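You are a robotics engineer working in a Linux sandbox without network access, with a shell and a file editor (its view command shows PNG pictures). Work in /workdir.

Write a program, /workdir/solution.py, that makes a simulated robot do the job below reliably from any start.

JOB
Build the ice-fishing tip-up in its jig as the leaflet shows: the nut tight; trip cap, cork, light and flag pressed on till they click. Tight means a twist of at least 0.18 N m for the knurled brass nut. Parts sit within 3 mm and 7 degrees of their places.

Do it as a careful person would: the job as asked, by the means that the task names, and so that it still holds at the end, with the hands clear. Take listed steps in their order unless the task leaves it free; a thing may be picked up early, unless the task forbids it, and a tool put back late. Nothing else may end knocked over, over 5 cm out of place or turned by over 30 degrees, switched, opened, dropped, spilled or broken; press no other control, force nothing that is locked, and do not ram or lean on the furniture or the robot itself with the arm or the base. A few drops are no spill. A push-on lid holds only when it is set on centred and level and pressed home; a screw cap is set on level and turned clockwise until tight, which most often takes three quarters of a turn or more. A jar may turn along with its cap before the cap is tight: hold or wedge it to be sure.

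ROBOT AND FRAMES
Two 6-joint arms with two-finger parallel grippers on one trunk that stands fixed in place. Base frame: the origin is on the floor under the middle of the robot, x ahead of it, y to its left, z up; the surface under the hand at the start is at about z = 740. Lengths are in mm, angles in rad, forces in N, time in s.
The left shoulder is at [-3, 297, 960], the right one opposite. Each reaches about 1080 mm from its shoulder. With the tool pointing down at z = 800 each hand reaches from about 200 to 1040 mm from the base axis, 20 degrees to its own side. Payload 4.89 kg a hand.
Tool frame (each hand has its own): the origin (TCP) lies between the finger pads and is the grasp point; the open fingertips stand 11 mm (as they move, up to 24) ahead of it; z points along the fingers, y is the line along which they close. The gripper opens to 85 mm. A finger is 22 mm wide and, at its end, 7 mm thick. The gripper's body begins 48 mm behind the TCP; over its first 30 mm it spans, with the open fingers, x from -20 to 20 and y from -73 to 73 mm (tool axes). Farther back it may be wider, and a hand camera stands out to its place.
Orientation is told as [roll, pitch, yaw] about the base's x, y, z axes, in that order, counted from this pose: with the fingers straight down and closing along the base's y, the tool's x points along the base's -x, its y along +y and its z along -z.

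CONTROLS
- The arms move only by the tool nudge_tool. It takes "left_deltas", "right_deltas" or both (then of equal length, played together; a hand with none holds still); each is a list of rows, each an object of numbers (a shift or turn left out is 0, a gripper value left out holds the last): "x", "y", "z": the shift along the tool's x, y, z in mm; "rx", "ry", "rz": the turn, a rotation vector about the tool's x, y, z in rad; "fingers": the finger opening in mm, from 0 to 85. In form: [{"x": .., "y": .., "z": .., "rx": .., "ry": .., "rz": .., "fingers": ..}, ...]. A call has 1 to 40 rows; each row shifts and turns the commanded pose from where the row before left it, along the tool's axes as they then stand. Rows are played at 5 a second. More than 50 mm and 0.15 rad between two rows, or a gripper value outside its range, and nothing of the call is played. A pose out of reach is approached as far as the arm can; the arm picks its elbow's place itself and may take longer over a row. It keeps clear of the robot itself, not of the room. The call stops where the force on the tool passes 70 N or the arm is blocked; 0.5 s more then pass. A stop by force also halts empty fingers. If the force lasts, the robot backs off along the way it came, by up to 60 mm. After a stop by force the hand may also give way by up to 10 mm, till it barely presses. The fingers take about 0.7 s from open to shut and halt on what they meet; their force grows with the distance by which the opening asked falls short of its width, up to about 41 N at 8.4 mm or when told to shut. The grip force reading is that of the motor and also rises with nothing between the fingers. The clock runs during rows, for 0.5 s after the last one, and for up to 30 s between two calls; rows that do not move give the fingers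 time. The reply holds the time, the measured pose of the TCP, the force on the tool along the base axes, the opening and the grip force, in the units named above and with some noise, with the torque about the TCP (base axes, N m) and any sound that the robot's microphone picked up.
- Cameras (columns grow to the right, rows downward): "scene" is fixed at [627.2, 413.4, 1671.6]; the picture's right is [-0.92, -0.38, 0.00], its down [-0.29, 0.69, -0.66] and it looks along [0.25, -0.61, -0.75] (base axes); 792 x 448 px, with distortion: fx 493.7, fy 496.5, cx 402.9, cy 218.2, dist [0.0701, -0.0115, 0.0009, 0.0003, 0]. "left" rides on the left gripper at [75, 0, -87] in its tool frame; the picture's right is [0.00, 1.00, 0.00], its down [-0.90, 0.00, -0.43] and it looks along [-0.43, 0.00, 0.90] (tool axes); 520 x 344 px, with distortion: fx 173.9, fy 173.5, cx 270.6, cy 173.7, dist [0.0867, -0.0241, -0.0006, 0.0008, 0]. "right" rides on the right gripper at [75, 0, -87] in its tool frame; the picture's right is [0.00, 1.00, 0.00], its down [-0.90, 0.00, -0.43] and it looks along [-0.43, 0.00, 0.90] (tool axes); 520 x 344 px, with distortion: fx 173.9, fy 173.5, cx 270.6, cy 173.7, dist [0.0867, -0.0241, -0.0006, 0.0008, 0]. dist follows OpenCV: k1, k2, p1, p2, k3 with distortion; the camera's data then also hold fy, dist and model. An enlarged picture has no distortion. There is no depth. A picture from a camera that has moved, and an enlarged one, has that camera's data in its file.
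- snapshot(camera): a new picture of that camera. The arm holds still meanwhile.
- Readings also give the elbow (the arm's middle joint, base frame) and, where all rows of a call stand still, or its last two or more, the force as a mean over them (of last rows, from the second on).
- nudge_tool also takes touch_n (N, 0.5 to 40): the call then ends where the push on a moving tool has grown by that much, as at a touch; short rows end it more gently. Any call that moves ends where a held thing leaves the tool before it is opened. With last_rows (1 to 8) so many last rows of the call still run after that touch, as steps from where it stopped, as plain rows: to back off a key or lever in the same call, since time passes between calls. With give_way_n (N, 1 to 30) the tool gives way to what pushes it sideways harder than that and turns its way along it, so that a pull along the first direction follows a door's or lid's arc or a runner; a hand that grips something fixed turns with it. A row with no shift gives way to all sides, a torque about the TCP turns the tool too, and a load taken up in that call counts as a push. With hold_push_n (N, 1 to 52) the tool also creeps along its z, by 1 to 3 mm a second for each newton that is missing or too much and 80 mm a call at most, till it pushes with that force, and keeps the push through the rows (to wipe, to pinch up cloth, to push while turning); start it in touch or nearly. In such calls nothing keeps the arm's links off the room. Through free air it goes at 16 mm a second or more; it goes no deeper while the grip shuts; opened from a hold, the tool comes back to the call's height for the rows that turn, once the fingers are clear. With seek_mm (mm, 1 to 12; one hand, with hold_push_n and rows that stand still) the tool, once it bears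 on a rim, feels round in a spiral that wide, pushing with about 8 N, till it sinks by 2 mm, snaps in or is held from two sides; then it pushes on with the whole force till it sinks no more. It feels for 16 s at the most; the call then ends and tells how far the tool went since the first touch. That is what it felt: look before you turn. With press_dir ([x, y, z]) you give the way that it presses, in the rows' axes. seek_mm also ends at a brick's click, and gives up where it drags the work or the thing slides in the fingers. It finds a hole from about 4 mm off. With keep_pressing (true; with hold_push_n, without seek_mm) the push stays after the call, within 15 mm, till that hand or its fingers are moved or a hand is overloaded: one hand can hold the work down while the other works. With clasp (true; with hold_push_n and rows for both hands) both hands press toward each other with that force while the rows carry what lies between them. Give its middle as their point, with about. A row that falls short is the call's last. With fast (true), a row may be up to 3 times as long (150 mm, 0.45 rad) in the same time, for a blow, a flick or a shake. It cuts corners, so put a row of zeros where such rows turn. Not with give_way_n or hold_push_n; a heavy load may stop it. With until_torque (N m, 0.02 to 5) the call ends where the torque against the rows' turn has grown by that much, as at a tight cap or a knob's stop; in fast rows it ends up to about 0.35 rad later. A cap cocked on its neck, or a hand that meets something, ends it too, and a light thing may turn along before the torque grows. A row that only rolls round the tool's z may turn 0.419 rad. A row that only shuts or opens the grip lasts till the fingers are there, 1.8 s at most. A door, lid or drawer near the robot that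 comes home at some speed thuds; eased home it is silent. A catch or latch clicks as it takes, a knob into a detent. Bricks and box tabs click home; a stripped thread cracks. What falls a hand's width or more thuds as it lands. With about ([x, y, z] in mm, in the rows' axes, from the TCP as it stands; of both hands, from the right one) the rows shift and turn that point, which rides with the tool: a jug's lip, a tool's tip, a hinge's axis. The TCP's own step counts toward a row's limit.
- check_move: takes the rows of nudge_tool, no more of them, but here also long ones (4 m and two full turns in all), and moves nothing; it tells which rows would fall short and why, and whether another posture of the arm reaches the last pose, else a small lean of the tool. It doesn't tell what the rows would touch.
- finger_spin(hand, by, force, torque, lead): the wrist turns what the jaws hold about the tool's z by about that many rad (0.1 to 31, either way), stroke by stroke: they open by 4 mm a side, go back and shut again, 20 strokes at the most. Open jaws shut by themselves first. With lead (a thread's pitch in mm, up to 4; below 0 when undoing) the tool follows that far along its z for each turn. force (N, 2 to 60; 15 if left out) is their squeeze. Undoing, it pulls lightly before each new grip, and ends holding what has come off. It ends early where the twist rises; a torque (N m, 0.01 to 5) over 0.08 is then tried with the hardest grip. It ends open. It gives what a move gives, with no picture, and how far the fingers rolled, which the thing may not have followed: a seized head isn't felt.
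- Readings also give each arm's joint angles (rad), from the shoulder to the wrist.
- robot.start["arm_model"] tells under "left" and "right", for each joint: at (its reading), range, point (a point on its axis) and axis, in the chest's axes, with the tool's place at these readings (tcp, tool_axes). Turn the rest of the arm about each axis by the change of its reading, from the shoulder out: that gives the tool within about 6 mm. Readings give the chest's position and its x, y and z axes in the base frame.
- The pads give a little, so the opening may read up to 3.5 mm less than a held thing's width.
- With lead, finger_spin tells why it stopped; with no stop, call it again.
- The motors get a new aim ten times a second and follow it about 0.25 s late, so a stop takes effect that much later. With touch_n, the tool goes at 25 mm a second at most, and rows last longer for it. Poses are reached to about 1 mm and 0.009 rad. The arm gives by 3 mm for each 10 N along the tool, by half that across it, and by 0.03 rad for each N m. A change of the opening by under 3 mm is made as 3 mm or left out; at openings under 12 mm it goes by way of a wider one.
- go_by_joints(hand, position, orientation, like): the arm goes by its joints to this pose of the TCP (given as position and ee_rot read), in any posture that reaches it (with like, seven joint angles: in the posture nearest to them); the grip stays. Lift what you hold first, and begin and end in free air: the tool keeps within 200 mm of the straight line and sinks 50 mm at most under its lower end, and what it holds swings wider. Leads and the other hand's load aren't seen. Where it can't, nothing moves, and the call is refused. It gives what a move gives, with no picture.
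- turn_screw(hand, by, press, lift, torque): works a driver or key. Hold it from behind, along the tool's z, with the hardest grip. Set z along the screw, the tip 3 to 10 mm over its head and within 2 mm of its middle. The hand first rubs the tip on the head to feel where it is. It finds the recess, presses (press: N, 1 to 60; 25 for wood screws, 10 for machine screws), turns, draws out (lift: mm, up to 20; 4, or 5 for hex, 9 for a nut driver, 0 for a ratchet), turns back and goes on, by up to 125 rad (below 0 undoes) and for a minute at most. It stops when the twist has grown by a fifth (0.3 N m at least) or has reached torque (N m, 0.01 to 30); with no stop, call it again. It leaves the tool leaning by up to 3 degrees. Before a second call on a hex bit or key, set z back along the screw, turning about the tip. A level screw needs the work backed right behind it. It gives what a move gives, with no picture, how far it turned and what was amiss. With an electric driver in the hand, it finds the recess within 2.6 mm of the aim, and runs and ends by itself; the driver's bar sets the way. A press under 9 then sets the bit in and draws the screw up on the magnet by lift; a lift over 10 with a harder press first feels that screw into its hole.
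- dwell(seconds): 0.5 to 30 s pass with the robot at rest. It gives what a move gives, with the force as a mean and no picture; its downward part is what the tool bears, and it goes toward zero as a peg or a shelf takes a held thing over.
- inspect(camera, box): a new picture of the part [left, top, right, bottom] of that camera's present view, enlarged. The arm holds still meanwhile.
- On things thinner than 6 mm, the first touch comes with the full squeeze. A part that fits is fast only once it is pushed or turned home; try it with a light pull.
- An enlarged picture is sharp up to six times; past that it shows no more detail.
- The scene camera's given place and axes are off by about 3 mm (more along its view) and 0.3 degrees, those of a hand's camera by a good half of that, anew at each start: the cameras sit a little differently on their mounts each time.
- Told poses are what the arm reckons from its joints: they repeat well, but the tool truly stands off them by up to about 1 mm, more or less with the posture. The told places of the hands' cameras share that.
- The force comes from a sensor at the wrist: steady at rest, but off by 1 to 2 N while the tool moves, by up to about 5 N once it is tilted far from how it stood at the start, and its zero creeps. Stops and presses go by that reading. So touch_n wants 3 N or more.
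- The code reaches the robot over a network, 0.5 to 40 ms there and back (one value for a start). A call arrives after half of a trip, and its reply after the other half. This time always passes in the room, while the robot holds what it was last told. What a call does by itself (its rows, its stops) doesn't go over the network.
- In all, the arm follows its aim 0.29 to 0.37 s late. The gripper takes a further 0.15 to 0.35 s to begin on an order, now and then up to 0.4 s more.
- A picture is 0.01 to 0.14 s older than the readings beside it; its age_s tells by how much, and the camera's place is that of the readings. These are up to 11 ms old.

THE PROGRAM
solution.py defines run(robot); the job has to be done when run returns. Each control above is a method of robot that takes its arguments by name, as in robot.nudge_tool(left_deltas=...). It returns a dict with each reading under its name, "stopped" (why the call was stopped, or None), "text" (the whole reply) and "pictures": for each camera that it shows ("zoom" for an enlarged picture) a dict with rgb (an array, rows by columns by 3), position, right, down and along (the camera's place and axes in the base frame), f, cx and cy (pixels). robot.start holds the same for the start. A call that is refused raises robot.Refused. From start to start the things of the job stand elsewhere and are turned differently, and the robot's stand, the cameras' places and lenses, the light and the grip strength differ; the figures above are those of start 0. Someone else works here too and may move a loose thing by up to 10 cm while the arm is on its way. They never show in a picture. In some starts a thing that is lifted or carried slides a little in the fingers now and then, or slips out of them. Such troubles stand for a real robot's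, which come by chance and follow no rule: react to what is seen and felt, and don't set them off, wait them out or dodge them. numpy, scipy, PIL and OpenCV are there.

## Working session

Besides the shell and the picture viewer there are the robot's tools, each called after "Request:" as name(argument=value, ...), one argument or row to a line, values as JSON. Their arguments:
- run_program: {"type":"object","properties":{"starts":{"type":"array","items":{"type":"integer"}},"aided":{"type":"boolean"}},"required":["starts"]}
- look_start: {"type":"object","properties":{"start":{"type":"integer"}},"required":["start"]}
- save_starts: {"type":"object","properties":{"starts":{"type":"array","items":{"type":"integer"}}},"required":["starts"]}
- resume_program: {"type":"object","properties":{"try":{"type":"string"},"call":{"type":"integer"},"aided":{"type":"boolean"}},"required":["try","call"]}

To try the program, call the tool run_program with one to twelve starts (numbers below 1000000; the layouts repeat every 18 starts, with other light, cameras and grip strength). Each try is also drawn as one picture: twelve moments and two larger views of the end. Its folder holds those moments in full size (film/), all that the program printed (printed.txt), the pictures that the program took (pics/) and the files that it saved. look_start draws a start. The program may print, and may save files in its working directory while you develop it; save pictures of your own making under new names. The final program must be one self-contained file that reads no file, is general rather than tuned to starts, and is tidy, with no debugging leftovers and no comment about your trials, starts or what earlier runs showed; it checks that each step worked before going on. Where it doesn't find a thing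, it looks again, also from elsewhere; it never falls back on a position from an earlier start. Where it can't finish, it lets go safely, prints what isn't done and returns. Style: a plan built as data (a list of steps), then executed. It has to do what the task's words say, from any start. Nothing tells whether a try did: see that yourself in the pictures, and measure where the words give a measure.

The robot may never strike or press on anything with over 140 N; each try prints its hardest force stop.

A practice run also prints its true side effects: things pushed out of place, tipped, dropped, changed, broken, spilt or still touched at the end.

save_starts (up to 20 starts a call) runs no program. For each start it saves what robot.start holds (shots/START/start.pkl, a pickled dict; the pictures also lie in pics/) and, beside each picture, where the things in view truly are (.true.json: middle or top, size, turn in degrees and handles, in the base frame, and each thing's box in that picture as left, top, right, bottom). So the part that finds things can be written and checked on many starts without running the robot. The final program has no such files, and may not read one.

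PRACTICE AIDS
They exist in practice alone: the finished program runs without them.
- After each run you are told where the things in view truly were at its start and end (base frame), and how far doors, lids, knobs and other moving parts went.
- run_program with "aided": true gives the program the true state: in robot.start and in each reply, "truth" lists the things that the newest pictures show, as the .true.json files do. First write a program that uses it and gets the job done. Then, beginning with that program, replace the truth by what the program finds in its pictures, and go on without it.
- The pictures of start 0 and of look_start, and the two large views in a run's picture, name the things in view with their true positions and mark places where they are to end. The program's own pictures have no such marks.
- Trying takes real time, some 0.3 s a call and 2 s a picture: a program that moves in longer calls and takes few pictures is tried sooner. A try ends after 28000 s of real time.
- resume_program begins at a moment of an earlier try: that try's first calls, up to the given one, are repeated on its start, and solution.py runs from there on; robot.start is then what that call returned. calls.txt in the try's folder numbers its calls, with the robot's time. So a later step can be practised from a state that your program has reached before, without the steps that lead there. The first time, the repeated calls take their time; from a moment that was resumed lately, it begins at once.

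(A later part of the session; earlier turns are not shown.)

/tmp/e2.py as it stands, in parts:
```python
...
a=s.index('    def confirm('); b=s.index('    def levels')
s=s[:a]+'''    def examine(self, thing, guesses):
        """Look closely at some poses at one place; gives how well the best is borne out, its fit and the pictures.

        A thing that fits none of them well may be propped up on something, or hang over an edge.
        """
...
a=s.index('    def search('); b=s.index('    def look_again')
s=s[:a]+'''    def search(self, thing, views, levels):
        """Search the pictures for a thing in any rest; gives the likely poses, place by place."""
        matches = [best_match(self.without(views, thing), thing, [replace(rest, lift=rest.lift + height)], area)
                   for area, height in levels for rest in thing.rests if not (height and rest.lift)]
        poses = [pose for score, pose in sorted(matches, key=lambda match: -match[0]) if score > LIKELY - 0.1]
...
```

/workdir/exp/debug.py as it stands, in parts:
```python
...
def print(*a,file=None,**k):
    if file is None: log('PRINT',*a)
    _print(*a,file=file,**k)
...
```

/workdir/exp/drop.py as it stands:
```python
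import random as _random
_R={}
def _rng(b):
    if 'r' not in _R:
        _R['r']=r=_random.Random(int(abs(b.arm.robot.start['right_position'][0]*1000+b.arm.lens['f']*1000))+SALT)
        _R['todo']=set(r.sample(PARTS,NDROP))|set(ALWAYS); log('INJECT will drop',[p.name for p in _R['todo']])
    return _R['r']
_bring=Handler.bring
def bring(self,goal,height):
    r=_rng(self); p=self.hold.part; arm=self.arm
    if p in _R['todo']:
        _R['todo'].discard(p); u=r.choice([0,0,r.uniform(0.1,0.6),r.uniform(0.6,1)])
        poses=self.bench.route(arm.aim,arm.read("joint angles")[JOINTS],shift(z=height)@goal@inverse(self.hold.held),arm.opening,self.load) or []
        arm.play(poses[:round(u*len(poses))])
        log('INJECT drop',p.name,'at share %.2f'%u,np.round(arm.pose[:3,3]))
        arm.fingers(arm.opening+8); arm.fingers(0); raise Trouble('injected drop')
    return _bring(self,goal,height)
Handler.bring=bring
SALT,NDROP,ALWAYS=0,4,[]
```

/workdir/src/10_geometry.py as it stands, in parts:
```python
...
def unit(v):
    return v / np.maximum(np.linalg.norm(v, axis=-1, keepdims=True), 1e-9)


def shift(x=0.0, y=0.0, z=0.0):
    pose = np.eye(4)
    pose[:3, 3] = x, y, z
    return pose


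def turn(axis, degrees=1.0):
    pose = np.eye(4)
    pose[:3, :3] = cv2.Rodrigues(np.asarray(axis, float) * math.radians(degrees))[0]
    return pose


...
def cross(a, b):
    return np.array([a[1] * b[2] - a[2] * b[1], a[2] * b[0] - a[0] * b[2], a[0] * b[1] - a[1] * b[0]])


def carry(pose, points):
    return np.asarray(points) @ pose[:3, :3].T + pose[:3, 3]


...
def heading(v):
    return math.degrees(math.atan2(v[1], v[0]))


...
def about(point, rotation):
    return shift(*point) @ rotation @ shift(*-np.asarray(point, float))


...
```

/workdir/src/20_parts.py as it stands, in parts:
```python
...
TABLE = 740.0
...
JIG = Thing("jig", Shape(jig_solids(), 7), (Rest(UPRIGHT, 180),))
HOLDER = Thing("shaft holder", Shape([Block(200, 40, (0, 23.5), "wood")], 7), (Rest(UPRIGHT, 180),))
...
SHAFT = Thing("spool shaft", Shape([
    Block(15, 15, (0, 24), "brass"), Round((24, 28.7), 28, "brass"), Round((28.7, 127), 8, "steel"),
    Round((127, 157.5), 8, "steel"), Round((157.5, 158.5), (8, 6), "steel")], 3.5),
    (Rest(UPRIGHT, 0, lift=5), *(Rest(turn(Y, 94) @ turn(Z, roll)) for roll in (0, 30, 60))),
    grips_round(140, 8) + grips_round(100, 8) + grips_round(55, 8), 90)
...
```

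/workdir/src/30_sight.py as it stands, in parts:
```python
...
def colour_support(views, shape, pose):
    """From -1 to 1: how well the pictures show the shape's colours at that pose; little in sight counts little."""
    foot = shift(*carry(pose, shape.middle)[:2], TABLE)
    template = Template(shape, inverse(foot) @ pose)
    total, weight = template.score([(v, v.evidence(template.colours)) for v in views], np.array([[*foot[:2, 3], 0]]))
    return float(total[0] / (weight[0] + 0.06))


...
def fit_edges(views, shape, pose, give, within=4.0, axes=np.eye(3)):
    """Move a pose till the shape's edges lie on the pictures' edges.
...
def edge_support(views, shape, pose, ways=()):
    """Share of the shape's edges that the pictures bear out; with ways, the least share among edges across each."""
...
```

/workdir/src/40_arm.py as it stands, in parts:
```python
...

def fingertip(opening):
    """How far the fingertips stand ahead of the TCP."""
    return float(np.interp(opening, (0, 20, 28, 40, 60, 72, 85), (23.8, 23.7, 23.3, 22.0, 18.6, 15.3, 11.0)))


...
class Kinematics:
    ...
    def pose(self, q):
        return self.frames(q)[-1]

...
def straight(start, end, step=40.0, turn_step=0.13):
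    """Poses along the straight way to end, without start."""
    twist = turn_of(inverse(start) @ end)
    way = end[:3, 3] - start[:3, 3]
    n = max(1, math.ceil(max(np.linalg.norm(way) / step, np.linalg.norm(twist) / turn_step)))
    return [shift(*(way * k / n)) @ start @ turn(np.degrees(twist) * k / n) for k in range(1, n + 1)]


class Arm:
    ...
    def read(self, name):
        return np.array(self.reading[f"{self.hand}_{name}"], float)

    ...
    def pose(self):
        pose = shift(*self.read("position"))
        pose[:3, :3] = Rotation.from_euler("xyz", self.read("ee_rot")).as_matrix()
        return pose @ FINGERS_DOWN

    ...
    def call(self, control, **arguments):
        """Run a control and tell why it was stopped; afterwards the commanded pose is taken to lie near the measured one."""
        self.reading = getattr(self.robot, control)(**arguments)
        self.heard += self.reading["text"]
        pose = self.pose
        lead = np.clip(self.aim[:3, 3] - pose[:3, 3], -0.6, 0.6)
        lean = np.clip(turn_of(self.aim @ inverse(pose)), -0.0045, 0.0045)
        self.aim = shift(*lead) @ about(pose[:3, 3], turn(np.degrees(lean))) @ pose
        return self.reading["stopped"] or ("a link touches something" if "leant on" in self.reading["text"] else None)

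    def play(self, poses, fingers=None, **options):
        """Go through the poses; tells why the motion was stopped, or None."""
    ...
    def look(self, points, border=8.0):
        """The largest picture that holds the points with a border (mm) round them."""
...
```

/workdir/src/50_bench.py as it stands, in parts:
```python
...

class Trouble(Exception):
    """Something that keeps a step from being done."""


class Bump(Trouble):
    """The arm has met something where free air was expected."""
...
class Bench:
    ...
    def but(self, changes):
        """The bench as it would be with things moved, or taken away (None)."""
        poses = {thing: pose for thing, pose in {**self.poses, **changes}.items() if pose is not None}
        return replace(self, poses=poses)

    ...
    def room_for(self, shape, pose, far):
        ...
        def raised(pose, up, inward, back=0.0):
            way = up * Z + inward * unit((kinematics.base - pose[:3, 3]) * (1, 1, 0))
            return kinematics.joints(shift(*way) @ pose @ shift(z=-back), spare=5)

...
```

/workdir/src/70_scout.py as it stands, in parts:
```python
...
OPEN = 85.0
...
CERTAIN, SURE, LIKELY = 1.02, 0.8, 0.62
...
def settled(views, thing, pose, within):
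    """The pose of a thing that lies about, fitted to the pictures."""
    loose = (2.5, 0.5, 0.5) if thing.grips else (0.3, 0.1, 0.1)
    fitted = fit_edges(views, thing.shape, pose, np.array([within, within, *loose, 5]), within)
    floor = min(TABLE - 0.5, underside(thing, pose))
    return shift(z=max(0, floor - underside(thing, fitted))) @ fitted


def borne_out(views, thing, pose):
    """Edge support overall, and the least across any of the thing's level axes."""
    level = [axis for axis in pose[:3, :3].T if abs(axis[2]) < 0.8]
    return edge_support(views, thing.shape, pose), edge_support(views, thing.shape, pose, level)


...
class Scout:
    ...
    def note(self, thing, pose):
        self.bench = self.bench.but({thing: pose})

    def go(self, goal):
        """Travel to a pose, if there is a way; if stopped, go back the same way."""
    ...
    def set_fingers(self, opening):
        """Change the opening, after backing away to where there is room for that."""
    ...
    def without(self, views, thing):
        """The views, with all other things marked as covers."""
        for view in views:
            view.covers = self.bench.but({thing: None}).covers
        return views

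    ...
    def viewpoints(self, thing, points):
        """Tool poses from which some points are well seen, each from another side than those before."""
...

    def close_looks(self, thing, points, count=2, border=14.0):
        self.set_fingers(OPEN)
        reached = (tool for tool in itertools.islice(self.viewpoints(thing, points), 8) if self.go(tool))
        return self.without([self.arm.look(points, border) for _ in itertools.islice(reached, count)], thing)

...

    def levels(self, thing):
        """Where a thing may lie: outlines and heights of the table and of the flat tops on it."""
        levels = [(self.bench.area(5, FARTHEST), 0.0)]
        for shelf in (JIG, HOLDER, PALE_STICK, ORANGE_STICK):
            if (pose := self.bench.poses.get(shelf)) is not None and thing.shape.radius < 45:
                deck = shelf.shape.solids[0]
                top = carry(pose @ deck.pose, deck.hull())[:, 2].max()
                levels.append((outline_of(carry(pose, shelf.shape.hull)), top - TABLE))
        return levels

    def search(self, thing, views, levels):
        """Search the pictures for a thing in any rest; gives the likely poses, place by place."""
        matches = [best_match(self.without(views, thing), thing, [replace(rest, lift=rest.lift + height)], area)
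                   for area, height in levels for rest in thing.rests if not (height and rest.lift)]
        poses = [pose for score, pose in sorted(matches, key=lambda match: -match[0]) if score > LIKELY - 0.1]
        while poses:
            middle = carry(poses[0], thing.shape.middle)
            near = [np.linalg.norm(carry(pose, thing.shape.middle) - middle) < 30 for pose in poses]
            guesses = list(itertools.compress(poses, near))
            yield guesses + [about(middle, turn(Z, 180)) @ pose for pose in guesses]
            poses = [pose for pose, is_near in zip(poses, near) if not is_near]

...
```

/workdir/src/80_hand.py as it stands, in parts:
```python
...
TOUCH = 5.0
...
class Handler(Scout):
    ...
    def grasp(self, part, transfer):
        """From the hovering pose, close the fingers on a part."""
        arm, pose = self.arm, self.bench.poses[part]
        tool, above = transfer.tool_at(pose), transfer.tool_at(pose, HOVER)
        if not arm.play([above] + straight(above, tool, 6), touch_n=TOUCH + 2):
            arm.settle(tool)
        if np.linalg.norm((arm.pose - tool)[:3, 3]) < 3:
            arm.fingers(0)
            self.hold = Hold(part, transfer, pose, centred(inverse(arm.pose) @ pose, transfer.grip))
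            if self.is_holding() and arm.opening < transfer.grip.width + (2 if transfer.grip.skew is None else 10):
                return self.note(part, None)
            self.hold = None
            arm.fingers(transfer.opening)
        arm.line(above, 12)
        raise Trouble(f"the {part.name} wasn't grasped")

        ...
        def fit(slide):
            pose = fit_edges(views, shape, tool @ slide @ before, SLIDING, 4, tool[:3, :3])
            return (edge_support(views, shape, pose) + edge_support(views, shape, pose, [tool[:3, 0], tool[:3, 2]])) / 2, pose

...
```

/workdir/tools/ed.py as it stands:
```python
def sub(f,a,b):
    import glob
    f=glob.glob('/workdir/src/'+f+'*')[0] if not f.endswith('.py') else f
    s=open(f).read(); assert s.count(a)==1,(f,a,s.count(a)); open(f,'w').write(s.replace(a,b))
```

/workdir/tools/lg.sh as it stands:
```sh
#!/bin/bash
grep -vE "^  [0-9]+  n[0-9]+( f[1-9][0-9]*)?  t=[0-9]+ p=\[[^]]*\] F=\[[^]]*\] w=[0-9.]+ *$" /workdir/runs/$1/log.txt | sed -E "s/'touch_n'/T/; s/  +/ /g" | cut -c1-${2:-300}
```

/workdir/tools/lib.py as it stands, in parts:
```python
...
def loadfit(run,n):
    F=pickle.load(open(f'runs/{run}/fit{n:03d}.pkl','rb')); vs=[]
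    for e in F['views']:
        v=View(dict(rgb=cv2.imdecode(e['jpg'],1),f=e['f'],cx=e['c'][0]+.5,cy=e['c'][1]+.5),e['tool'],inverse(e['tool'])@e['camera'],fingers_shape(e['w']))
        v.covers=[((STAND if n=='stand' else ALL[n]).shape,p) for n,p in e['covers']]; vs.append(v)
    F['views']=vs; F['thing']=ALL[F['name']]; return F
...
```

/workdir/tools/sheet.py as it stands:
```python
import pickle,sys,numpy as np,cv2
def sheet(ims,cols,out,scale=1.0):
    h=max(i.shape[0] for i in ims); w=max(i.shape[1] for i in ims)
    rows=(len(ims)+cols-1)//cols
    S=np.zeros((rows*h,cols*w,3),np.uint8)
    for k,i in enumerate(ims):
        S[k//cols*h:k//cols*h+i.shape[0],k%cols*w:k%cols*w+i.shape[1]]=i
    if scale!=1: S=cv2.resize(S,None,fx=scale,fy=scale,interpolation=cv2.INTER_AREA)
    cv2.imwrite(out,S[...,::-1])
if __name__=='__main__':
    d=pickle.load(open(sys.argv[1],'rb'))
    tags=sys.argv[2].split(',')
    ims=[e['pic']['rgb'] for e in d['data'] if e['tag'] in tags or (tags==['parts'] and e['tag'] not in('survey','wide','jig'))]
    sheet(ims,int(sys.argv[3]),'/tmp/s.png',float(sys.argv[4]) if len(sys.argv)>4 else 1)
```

```bash
cd /workdir && for s in 0 9 12; do echo "== $s"; bash tools/lg.sh 021_start$s 190 | awk '/INJECT drop/,0' | grep -vE "^ ?lower|^> search" | head -48; done
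```

```text
== 0
INJECT drop spool shaft at share 0.37 [ 859. -376. 1059.]
 59 n1 f16 t=139 p=[858.7, -376.5, 1059.6] F=[-0.8, -0.8, 0.2] w=16.1 heard: thud
 60 n1 f0 t=141 p=[858.7, -376.5, 1059.5] F=[-0.8, -0.8, 0.1] w=0.0 
PRINT Setback: injected drop.
 61 dwell n0 {'seconds': 1.5} t=143 p=[858.7, -376.5, 1059.6] F=[-0.6, -0.8, 0.1] w=0.0 
 63 n5 {T: 10.0} t=148 p=[858.9, -376.5, 1119.4] F=[0.3, 0.1, -0.5] w=18.0 
> locate spool shaft [293s]
FIT 4 confirm shaft moved [ 0. -0. -0.] [ 0. 0.3 -13. ] edge 0.80/0.76 at [ 858.8 -376.3 740. ] err [-0.3 0.7 0.3] n1 score 0.67 up [0. 0. 1.]
> take spool shaft cost 0.1 w8 tilt 0/0 slide 0.0 goal [ 889.1 -234.4 745.6] [299s]
FIT 5 hover shaft moved [-0. -0. 5.] [ 0. 0. 13.3] edge 0.71/0.28 at [ 858.8 -376.3 745. ] err [-0.3 0.7 5.3] 
PRINT Giving up: row 1 steps farther than a row can; nothing moved.
> withdraw [304s]
PRINT Not done: spool shaft, line spool, red drag washer, black guide tube, pale cross stick, orange flag stick, steel top washer, knurled brass nut, black trip cap, hook cork, green strike 
== 9
INJECT drop spool shaft at share 0.94 [ 884. -237. 951.]
 60 n1 f0 t=146 p=[883.8, -237.0, 951.3] F=[1.1, 0.2, 1.9] w=0.0 
PRINT Setback: injected drop.
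 61 dwell n0 {'seconds': 1.5} t=148 p=[883.8, -237.0, 951.2] F=[0.7, 0.1, 1.8] w=0.0 
 63 n5 {T: 10.0} t=153 p=[883.4, -236.7, 1011.2] F=[0.6, -0.4, 0.7] w=17.9 
> locate spool shaft [273s]
FIT 4 confirm shaft moved [ 1.8 -3.8 3.3] [-1.4 6.5 -0.3] edge 0.17/0.13 at [ 876.3 -241.9 743.8] err [-88.9 -4.3 59.6] n1 score 0.14 up [-0.1 -0. 1. ]
FIT 5 confirm shaft moved [ 9.3 -12.9 -10.3] [ 8.3 59.6 2.6] edge 0.25/0.09 at [784.2 21.8 736.7] err [-206.6 180.4 -23.3] n4 score 0.21 up [-1. 0. 0.]
PRINT Setback: the spool shaft isn't found.
> locate spool shaft [379s]
FIT 6 confirm shaft moved [ 5.5 -5.7 9.9] [ 90.6 5. -11.3] edge 0.63/0.58 at [ 898.1 -236.4 781.6] err [ 0.9 -0.4 -0.8] n6 score 0.53 up [ 0. 1. -0.2]
> take spool shaft cost 0.8 w8 tilt 8/18 slide 0.0 goal [ 677.9 -640. 755.8] [420s]
FIT 7 hover shaft moved [0. 0.2 0.1] [0. 0.1 0.1] edge 0.67/0.58 at [ 898.1 -236.3 781.7] err [ 0.9 -0.1 -0.7] 
 150 n11 {T: 7.0} t=322 p=[950.1, -236.7, 786.4] F=[0.1, 0.1, 0.9] w=24.4 
 151 n1 f0 t=323 p=[950.2, -236.7, 786.5] F=[-0.2, 0.2, 1.5] w=8.1 
> set_down [429s]
 154 n6 {T: 5.0} t=333 p=[692.2, -592.1, 779.0] F=[0.2, -0.4, -0.9] w=8.1 
 155 n16 {T: 3.5} t=336 p=[691.7, -591.9, 769.6] F=[0.4, -0.2, 0.8] w=8.1 stopped in row 13: TOUCH
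 157 n5 {T: 10.0} t=340 p=[691.4, -592.1, 829.7] F=[0.1, -0.3, 0.1] w=17.9 
> locate spool shaft [437s]
FIT 8 confirm shaft moved [-3.8 0.3 -2.8] [ -8.8 -21.4 -0.4] edge 0.45/0.35 at [ 670.8 -638.4 756.3] err [-0.3 0.6 -2.5] n1 score 0.38 up [-0.4 0.9 -0.1]
FIT 9 confirm shaft moved [-21.1 0. -2.7] [-1.2 9.1 3.9] edge 0.24/0.21 at [ 923.9 -635.7 755.9] err [233.7 7. -2.5] n4 score 0.20 up [-0.4 0.9 -0.1]
FIT 10 confirm shaft moved [-12.8 0.3 -0.2] [ 1. -3. -11.1] edge 0.20/0.09 at [1056.5 -639. 759.9] err [282.8 -75.6 0.1] n2 score 0.17 up [-0.9 0.5 -0.1]
FIT 11 confirm shaft moved [-1. 0.8 -1.8] [-0.2 2.7 0.6] edge 0.57/0.53 at [ 672.1 -638.5 757. ] err [-0.4 1. -1.4] n2 score 0.48 up [-0.5 0.9 -0.1]
FIT 12 confirm shaft moved [-1.4 0.6 -1.7] [0.3 2.8 0.7] edge 0.55/0.50 at [ 672. -638.6 756.9] err [-0.6 1. -1.1] n6 score 0.46 up [-0.5 0.9 -0.1]
> take spool shaft cost 2.4 w8 tilt 45/51 slide 0.0 goal [ 889.8 -235.2 745.7] [555s]
FIT 13 hover shaft moved [-0.3 0. 0.2] [-0. -0. 0.1] edge 0.58/0.49 at [ 671.9 -638.5 757.2] err [-0.7 1. -1.2] 
 233 n11 {T: 7.0} t=494 p=[691.0, -578.3, 767.6] F=[2.8, 1.1, 1.6] w=24.4 
 235 n1 f0 t=497 p=[691.0, -578.3, 766.6] F=[3.5, 1.4, 1.6] w=8.1 
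FIT 14 learn shaft moved [0.1 0.3 0.1] [ 0. 0.1 -0.1] edge 0.71/0.59 at [ 672.1 -638.7 757.3] err [-0.5 0.9 -1.1] misread [ 0.2 0.1 -0.2] None
> enter [571s]
FIT 15 slide shaft moved [ 0. 0. -0.] [-0. 0. -0.] edge 0.81/0.77 at [ 889.9 -236.3 782.7] err [-0.1 -0.1 1. ] shift 0.4
 243 n18 {T: 5.0} t=521 p=[874.9, -243.9, 828.9] F=[-1.9, 0.4, 1.2] w=8.1 stopped in row 10: TOUCH
FIT 16 slide shaft moved [0. 0. 0.] [0. 0. 0.] edge 0.74/0.63 at [ 886.5 -237. 782.9] err [-1.5 -0.8 2.2] shift 0.3
 248 n18 {T: 5.0} t=526 p=[878.4, -242.1, 831.6] F=[-1.4, 0.1, 2.7] w=8.1 stopped in row 8: TOUCH
FIT 17 slide shaft moved [ 0. 0. -0.] [0. 0. 0.] edge 0.72/0.58 at [ 891.8 -233.7 779.4] err [1.2 0.5 0.6] shift 0.6
 252 n18 {T: 5.0} t=532 p=[875.0, -244.3, 820.8] F=[-2.2, 0.4, 1.8] w=8.1 
 253 n6 {T: 8.0} t=534 p=[875.1, -244.3, 808.1] F=[-1.7, -0.8, 7.6] w=8.1 
 255 n5 {T: 10.0} t=539 p=[875.6, -244.2, 864.8] F=[-1.1, -0.4, 1.3] w=17.9 
FIT 18 seat shaft moved [ 0.6 0.3 -0.5] [-0. -0. -0.] edge 0.82/0.61 at [ 890.4 -234.9 745.2] err [0.2 0.2 0.5] yaw 0.2/-90.0 askew False fastened False
PRINT Giving up: test over.
> withdraw [612s]
PRINT Not done: line spool, red drag washer, black guide tube, pale cross stick, orange flag stick, steel top washer, knurled brass nut, black trip cap, hook cork, green strike light, red si
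== 12
INJECT drop spool shaft at share 0.85 [ 868. -239. 994.]
 100 n1 f0 t=244 p=[868.5, -239.1, 994.0] F=[0.2, 0.0, -0.2] w=0.0 
PRINT Setback: injected drop.
 101 dwell n0 {'seconds': 1.5} t=246 p=[868.5, -239.1, 994.0] F=[0.5, 0.0, 0.2] w=0.0 
 103 n5 {T: 10.0} t=251 p=[868.2, -239.1, 1053.7] F=[-0.3, -0.3, -0.6] w=17.9 
> locate spool shaft [359s]
FIT 6 confirm shaft moved [-1.6 -0.1 4.3] [-7.2 0.2 -0.3] edge 0.19/0.11 at [ 866.7 -249.5 744.9] err [144. -20.8 59.6] n1 score 0.16 up [-0. -0.1 1. ]
FIT 7 confirm shaft moved [ 8.2 -1.6 -4.4] [ 1.9 -6.7 176.3] edge 0.28/0.19 at [ 758.6 -202.1 751.7] err [-38.9 -9.5 -18.4] n6 score 0.23 up [-0.9 0.4 -0.1]
FIT 8 confirm shaft moved [ 2.8 -4.1 -3.9] [-4.1 -4. 2.4] edge 0.56/0.48 at [ 798.5 -191.8 763.8] err [ 1.7 0.4 -11. ] n6 score 0.47 up [-0.8 0.6 -0.1]
> take spool shaft cost 7.0 w8 tilt 30/68 slide 0.0 goal [ 889.8 -235.1 744.7] [475s]
FIT 9 hover shaft moved [ 0. -0.2 0.4] [ 0. -0.1 -0.1] edge 0.57/0.20 at [ 798.5 -192.2 764.4] err [ 1.7 0.2 -10.6] 
 170 n11 {T: 7.0} t=389 p=[698.3, -226.3, 768.7] F=[0.2, 0.1, 1.2] w=17.7 
 171 n1 f0 t=390 p=[698.2, -226.3, 768.7] F=[0.4, 0.1, 1.3] w=7.6 
FIT 10 learn shaft moved [0. 0. 0.] [-0. -0. 0.] edge 0.24/0.08 at [ 798.4 -191.8 764.2] err [ 1.6 -0.5 -10.6] misread [0. 0. 0.] None
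> enter [493s]
FIT 11 slide shaft moved [7.2 0. 4.8] [ 0.1 29.4 0.1] edge 0.71/0.45 at [ 929.8 -257.7 795.1] err [15. -9.4 7.1] shift 25.5
FIT 12 slide shaft moved [ 0. -0.5 -0.1] [-0.1 1.4 -0.1] edge 0.81/0.49 at [ 892.2 -235.7 781.3] err [17.2 -9.6 -1.5] shift 1.4
 180 n17 {T: 5.0} t=408 p=[879.3, -229.0, 866.6] F=[0.8, 0.3, 0.7] w=7.6 
 181 n5 {T: 8.0} t=409 p=[879.2, -229.6, 852.0] F=[1.1, 0.0, 0.6] w=7.6 
 183 n5 {T: 10.0} t=414 p=[879.0, -229.4, 911.6] F=[1.0, -0.6, 1.3] w=17.7 
FIT 13 seat shaft moved [0. 0. 0.] [ 0. -0. 0.] edge 0.17/0.15 at [ 889.8 -235.1 744.7] err [126.9 -0.1 60.9] yaw -0.0/68.0 NOT FOUND
> locate spool shaft [515s]
FIT 14 confirm shaft moved [ 1.3 -1.4 4.5] [-1.5 -2.9 0. ] edge 0.23/0.20 at [ 895.1 -238.5 744.7] err [128.1 -1.4 60.8] n1 score 0.20 up [ 0. -0. 1.]
FIT 15 confirm shaft moved [ 7.2 -7.6 2.8] [ 46.5 -29.1 -3.9] edge 0.16/0.09 at [ 576.3 -133.4 750.7] err [-116.7 64.4 -9.7] n6 score 0.14 up [-0.6 0.8 0. ]
PRINT Setback: the spool shaft isn't found.
FIT 16 seat shaft moved [0. 0. 0.] [ 0. -0. 0.] edge 0.19/0.13 at [ 889.8 -235.1 744.7] err [126.9 -0.1 60.9] yaw -0.0/68.0 NOT FOUND
> locate spool shaft [632s]
PRINT Setback: the spool shaft isn't found.
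> look_again [698s]
spot orange flag stick True q 1.12 at [ 757. -157. 740.] up [0. 0. 1.] [-0.3 -0.1 0.1] [723s]
spot green strike light True q 0.99 at [ 797. -328. 749.] up [-1. -0. -0.] [-0.2 0.8 -0.1] [726s]
FIT 17 seat shaft moved [0. 0. 0.] [ 0. -0. 0.] edge 0.18/0.14 at [ 889.8 -235.1 744.7] err [126.9 -0.1 60.9] yaw -0.0/68.0 NOT FOUND
> locate spool shaft [735s]
PRINT Setback: the spool shaft isn't found.
FIT 18 seat shaft moved [0. 0. 0.] [ 0. -0. 0.] edge 0.19/0.16 at [ 889.8 -235.1 744.7] err [126.9 -0.1 60.9] yaw -0.0/68.0 NOT FOUND
> locate spool shaft [814s]
FIT 19 confirm shaft moved [-0.8 -2.2 4.7] [-14.6 14.8 1.4] edge 0.48/0.48 at [ 836.1 -262.8 750.6] err [-0.3 1.4 -5.5] n2 score 0.41 up [-0.2 1. 0.1]
> take spool shaft cost 2.1 w8 tilt 45/40 slide 0.0 goal [ 889.8 -235.1 744.7] [892s]
FIT 20 hover shaft moved [-0.2 0.1 0.2] [0.1 0.2 0.1] edge 0.44/0.41 at [ 835.9 -262.5 750.6] err [-0.5 1.5 -5.3] 
 419 n11 {T: 7.0} t=861 p=[780.9, -240.4, 768.1] F=[0.5, -0.3, 1.9] w=23.9 
 421 n1 f0 t=863 p=[780.9, -240.5, 767.1] F=[0.4, -0.2, 1.9] w=8.1 
FIT 21 learn shaft moved [-0.1 -0.3 -0. ] [ 0.1 -0.2 -0.1] edge 0.70/0.50 at [ 835.8 -262.5 750.1] err [-0.7 0.4 -5.3] misread [ 0.5 -0.1 -0. ] None
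> enter [902s]
FIT 22 slide shaft moved [0. 0. 0.] [-0. -0. -0.] edge 0.77/0.73 at [ 891.4 -233.9 781.2] err [5.8 1.3 0.4] shift 0.2
 428 n18 {T: 5.0} t=876 p=[878.7, -237.9, 827.3] F=[0.4, -1.0, 1.2] w=8.1 stopped in row 12: TOUCH
FIT 23 slide shaft moved [0. 0. 0.] [ 0. -0. -0.] edge 0.74/0.70 at [ 890. -235. 780.5] err [4.5 0.4 0.8] shift 0.3
 433 n18 {T: 5.0} t=881 p=[879.3, -237.4, 827.9] F=[-0.6, 0.4, 1.0] w=8.1 stopped in row 8: TOUCH
FIT 24 slide shaft moved [ 0. 0. -0.] [ 0. 0. -0.] edge 0.76/0.72 at [ 891.4 -234.5 780.2] err [4.9 0.8 0.4] shift 0.2
```

```bash
cd /workdir && python3 -c "
import cv2,numpy as np
f=lambda r,n:cv2.imread(f'runs/021_start{r}/fit{n:03d}.jpg')
im=np.vstack([f(9,6),f(12,8),f(12,13),f(12,19)]); cv2.imwrite('/tmp/a.jpg',cv2.resize(im,None,fx=.8,fy=.8,interpolation=cv2.INTER_AREA))"
```

```text
(no output)
```

View /tmp/a.jpg

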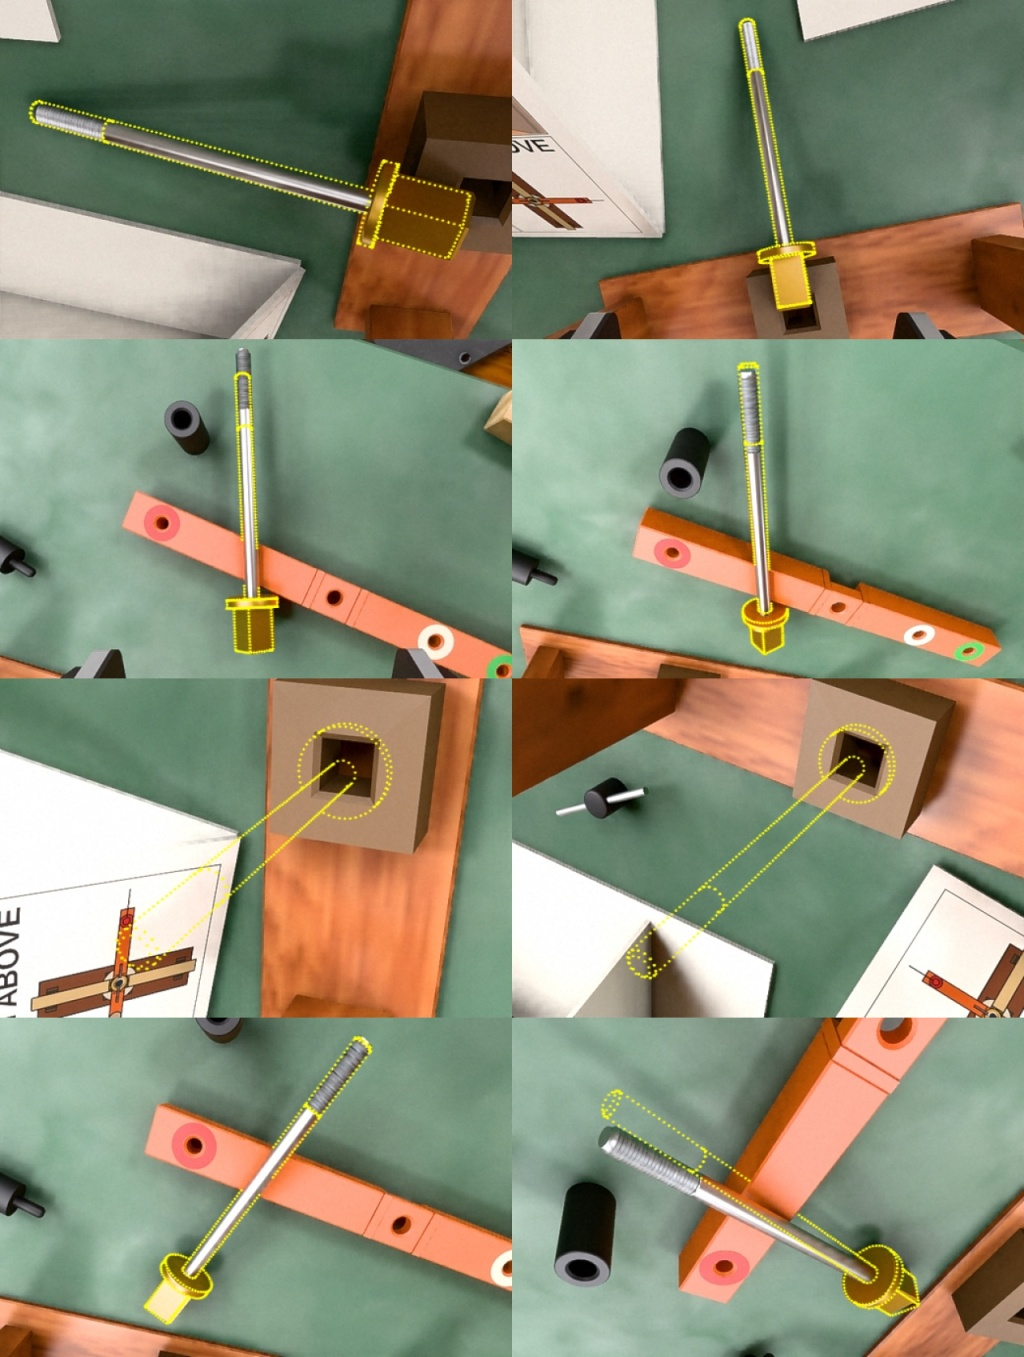

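```bash
cd /workdir && cat > /tmp/t3.py <<'E'
exec(open('/workdir/tools/lib.py').read())
def propped(shape, pose):
    longest = np.argmax(shape.half)
    axis = pose[:3, longest]
    for side, angle in itertools.product((-1, 1), (-8, 0, 8, 16, 24)):
        pivot = carry(pose, shape.middle) + side * 0.8 * shape.half[longest] * axis
        yield about(pivot, turn(unit(cross(Z, axis)) * side * angle)) @ pose
for run,n in (('021_start12',8),('021_start12',19),('021_start9',6),('021_start9',8),('021_start9',11),('020_start13',23)):
    F=loadfit(run,n); vs=F['views']; S=SHAFT.shape; P=F['out']; t=time.time()
    res=[]
    for G in propped(S,P):
        for w in (5,10):
            Q=fit_edges(vs,S,G,np.full(6,10.),w)
            res.append((borne_out(vs,SHAFT,Q),colour_support(vs,S,Q),w,Q))
    res.sort(key=lambda r:-sum(r[0]))
    print(run,n,len(vs),'%.1fs'%(time.time()-t),np.round(borne_out(vs,SHAFT,P),2),carry(P,S.middle))
    for r in res[:2]: print('  ',np.round(r[0],2),round(r[1],2),r[2],r[3][2,:3],carry(r[3],S.middle))
E
python3 /tmp/t3.py
```

```text
021_start12 8 2 3.5s [0.57 0.57] [ 724.67 -218.55  753.  ]
   [0.59 0.59] -0.02 5 [-0.81  0.58 -0.02] [ 722.33 -218.68  762.77]
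   [0.59 0.59] -0.02 10 [-0.81  0.58 -0.02] [ 722.33 -218.68  762.76]
021_start12 19 2 3.5s [0.48 0.48] [ 762.71 -233.64  757.55]
   [0.62 0.54] 0.09 10 [-0.08  0.98  0.18] [ 761.99 -234.4   763.42]
   [0.6  0.46] 0.1 5 [-0.11  0.98  0.19] [ 762.77 -234.72  763.18]
021_start9 6 2 2.9s [0.63 0.58] [ 974.91 -236.36  762.19]
   [0.65 0.57] 0.05 10 [ 0.04  0.97 -0.25] [ 974.53 -236.2   762.15]
   [0.65 0.57] 0.05 10 [ 0.04  0.97 -0.25] [ 974.53 -236.2   762.15]
021_start9 8 2 2.7s [0.46 0.41] [ 694.67 -563.35  747.46]
   [0.48 0.48] -0.14 5 [-0.51  0.86  0.02] [ 695.85 -563.03  737.95]
   [0.48 0.44] 0.22 10 [-0.42  0.9  -0.11] [ 694.68 -563.42  747.22]
021_start9 11 2 2.6s [0.58 0.55] [ 694.65 -563.01  748.62]
   [0.58 0.53] 0.11 10 [-0.45  0.89 -0.11] [ 694.45 -562.92  748.66]
   [0.57 0.54] 0.12 10 [-0.46  0.88 -0.1 ] [ 694.6  -562.98  748.61]
020_start13 23 2 3.0s [0.45 0.45] [ 951.27 -272.89  751.45]
   [0.53 0.53] 0.16 10 [-0.98  0.13 -0.11] [ 951.36 -273.15  752.04]
   [0.5 0.5] 0.05 10 [-0.98  0.14 -0.17] [ 950.22 -272.89  748.24]
```

```bash
cd /workdir && cat > /tmp/e3.py <<'E'
exec(open('/workdir/tools/ed.py').read())
s=open('src/70_scout.py').read()
a=s.index('    def close_looks('); b=s.index('    def levels')
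s=s[:a]+'''    def looks(self, thing, points, border=14.0):
        """Close pictures of some points of a thing, from ever other sides."""
        self.set_fingers(OPEN)
        for tool in itertools.islice(self.viewpoints(thing, points), 10):
            if self.go(tool):
                yield from self.without([self.arm.look(points, border)], thing)

    def close_looks(self, thing, points, count=2, border=14.0):
        return list(itertools.islice(self.looks(thing, points, border), count))

    def refined(self, views, thing, pose, within):
        """A loose thing's fitted pose, not sunk into what it lies on.

        In a socket the shaft's foot is hidden, but stands square with it and on its bottom.
        """
        others = self.bench.but({thing: None})
        if thing is SHAFT and pose[2, 2] > 0.98 and others.room_for(thing.shape, pose, 1) < -2.5:
            holder = self.bench.poses.get(HOLDER, self.bench.poses[JIG])
            pose = shift(z=TABLE + thing.rests[0].lift - pose[2, 3]) @ pose
            pose = pose @ turn(Z, (heading(holder[:3, 0]) - heading(pose[:3, 0]) + 45) % 90 - 45)
            return fit_edges(views, thing.shape, pose, np.array([within, within, 0.05, 0.5, 0.5, 0.1]), within)
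        pose = settled(views, thing, pose, within)
        lifted = (shift(z=lift) @ pose for lift in np.arange(0, 2.5, 0.3))
        return next((higher for higher in lifted if others.room_for(thing.shape, higher, 1) >= 0), pose)

    def examine(self, thing, guesses):
        """Look closely at some poses at one place; gives how well the best is borne out, its fit and the pictures.

        A thing that fits them only in part may be propped up on something, and is looked at from more sides.
        """
        self.note(thing, guesses[0])
        looks, views, loose = self.looks(thing, carry(guesses[0], thing.shape.cloud)), [], guesses
        for _ in range(2):
            views += itertools.islice(looks, 2)
            poses = [self.refined(views, thing, guess, 5) for guess in guesses]
            fits = [(borne_out(views, thing, pose), pose) for pose in poses]
            if max(support.sum() for support, _ in fits) < 1.2 and len(views) > 1:
                poses = [fit_edges(views, thing.shape, pose, np.full(6, 10.0), within) for pose in loose for within in (5, 11)]
                fits += [(0.86 * borne_out(views, thing, pose), pose) for pose in poses]
            (overall, least), pose = max(fits, key=lambda fit: fit[0].sum())
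            if not 0.5 < overall + least < 1.15:
                break
            loose = propped(thing.shape, pose)
        return min(overall, least + (0.05 if len(guesses) == 1 else 0.2)), pose, views

'''+s[b:]
open('src/70_scout.py','w').write(s)
sub('70','''    return edge_support(views, thing.shape, pose), edge_support(views, thing.shape, pose, level)
''','''    return np.array([edge_support(views, thing.shape, pose), edge_support(views, thing.shape, pose, level)])


def propped(shape, pose):
    """The pose with the one or the other end of the shape raised."""
    middle, half = carry(pose, shape.middle), pose[:3, np.argmax(shape.half)] * shape.half.max()
    return [about(middle + 0.8 * side * half, turn(unit(cross(Z, half)) * side * angle)) @ pose
            for side in (-1, 1) for angle in (-8, 0, 8, 16, 24)]
''')
sub('70','''if score > LIKELY - 0.1]
        while poses:
''','''if score > 0.4]
        while poses:
''')
sub('80','''        if not arm.play([above] + straight(above, tool, 6), touch_n=TOUCH + 2):''','''        if not arm.play(straight(arm.aim, above) + straight(above, tool, 6), touch_n=TOUCH + 2):''')
sub('40','''        self.reading = getattr(self.robot, control)(**arguments)
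''','''        try:
            self.reading = getattr(self.robot, control)(**arguments)
        except self.robot.Refused as refusal:
            self.aim = self.pose
            raise Trouble(f"a call was refused ({refusal})") from refusal
''')
sub('50','''class Trouble(Exception):
    """Something that keeps a step from being done."""


''','')
sub('40','''def fingertip(opening):''','''class Trouble(Exception):
    """Something that keeps a step from being done."""


def fingertip(opening):''')
E
python3 /tmp/e3.py; grep -n "^def unit" -A4 src/10_geometry.py; grep -n "close_looks" exp/debug.py; bash tools/build.sh exp/debug.py exp/drop.py
```

```text
19:def unit(v):
20-    return v / np.maximum(np.linalg.norm(v, axis=-1, keepdims=True), 1e-9)
21-
22-
23-def shift(x=0.0, y=0.0, z=0.0):
56:around(Scout,'close_looks',None,lambda b,m,r,*a:LAST.update(views=r))
```

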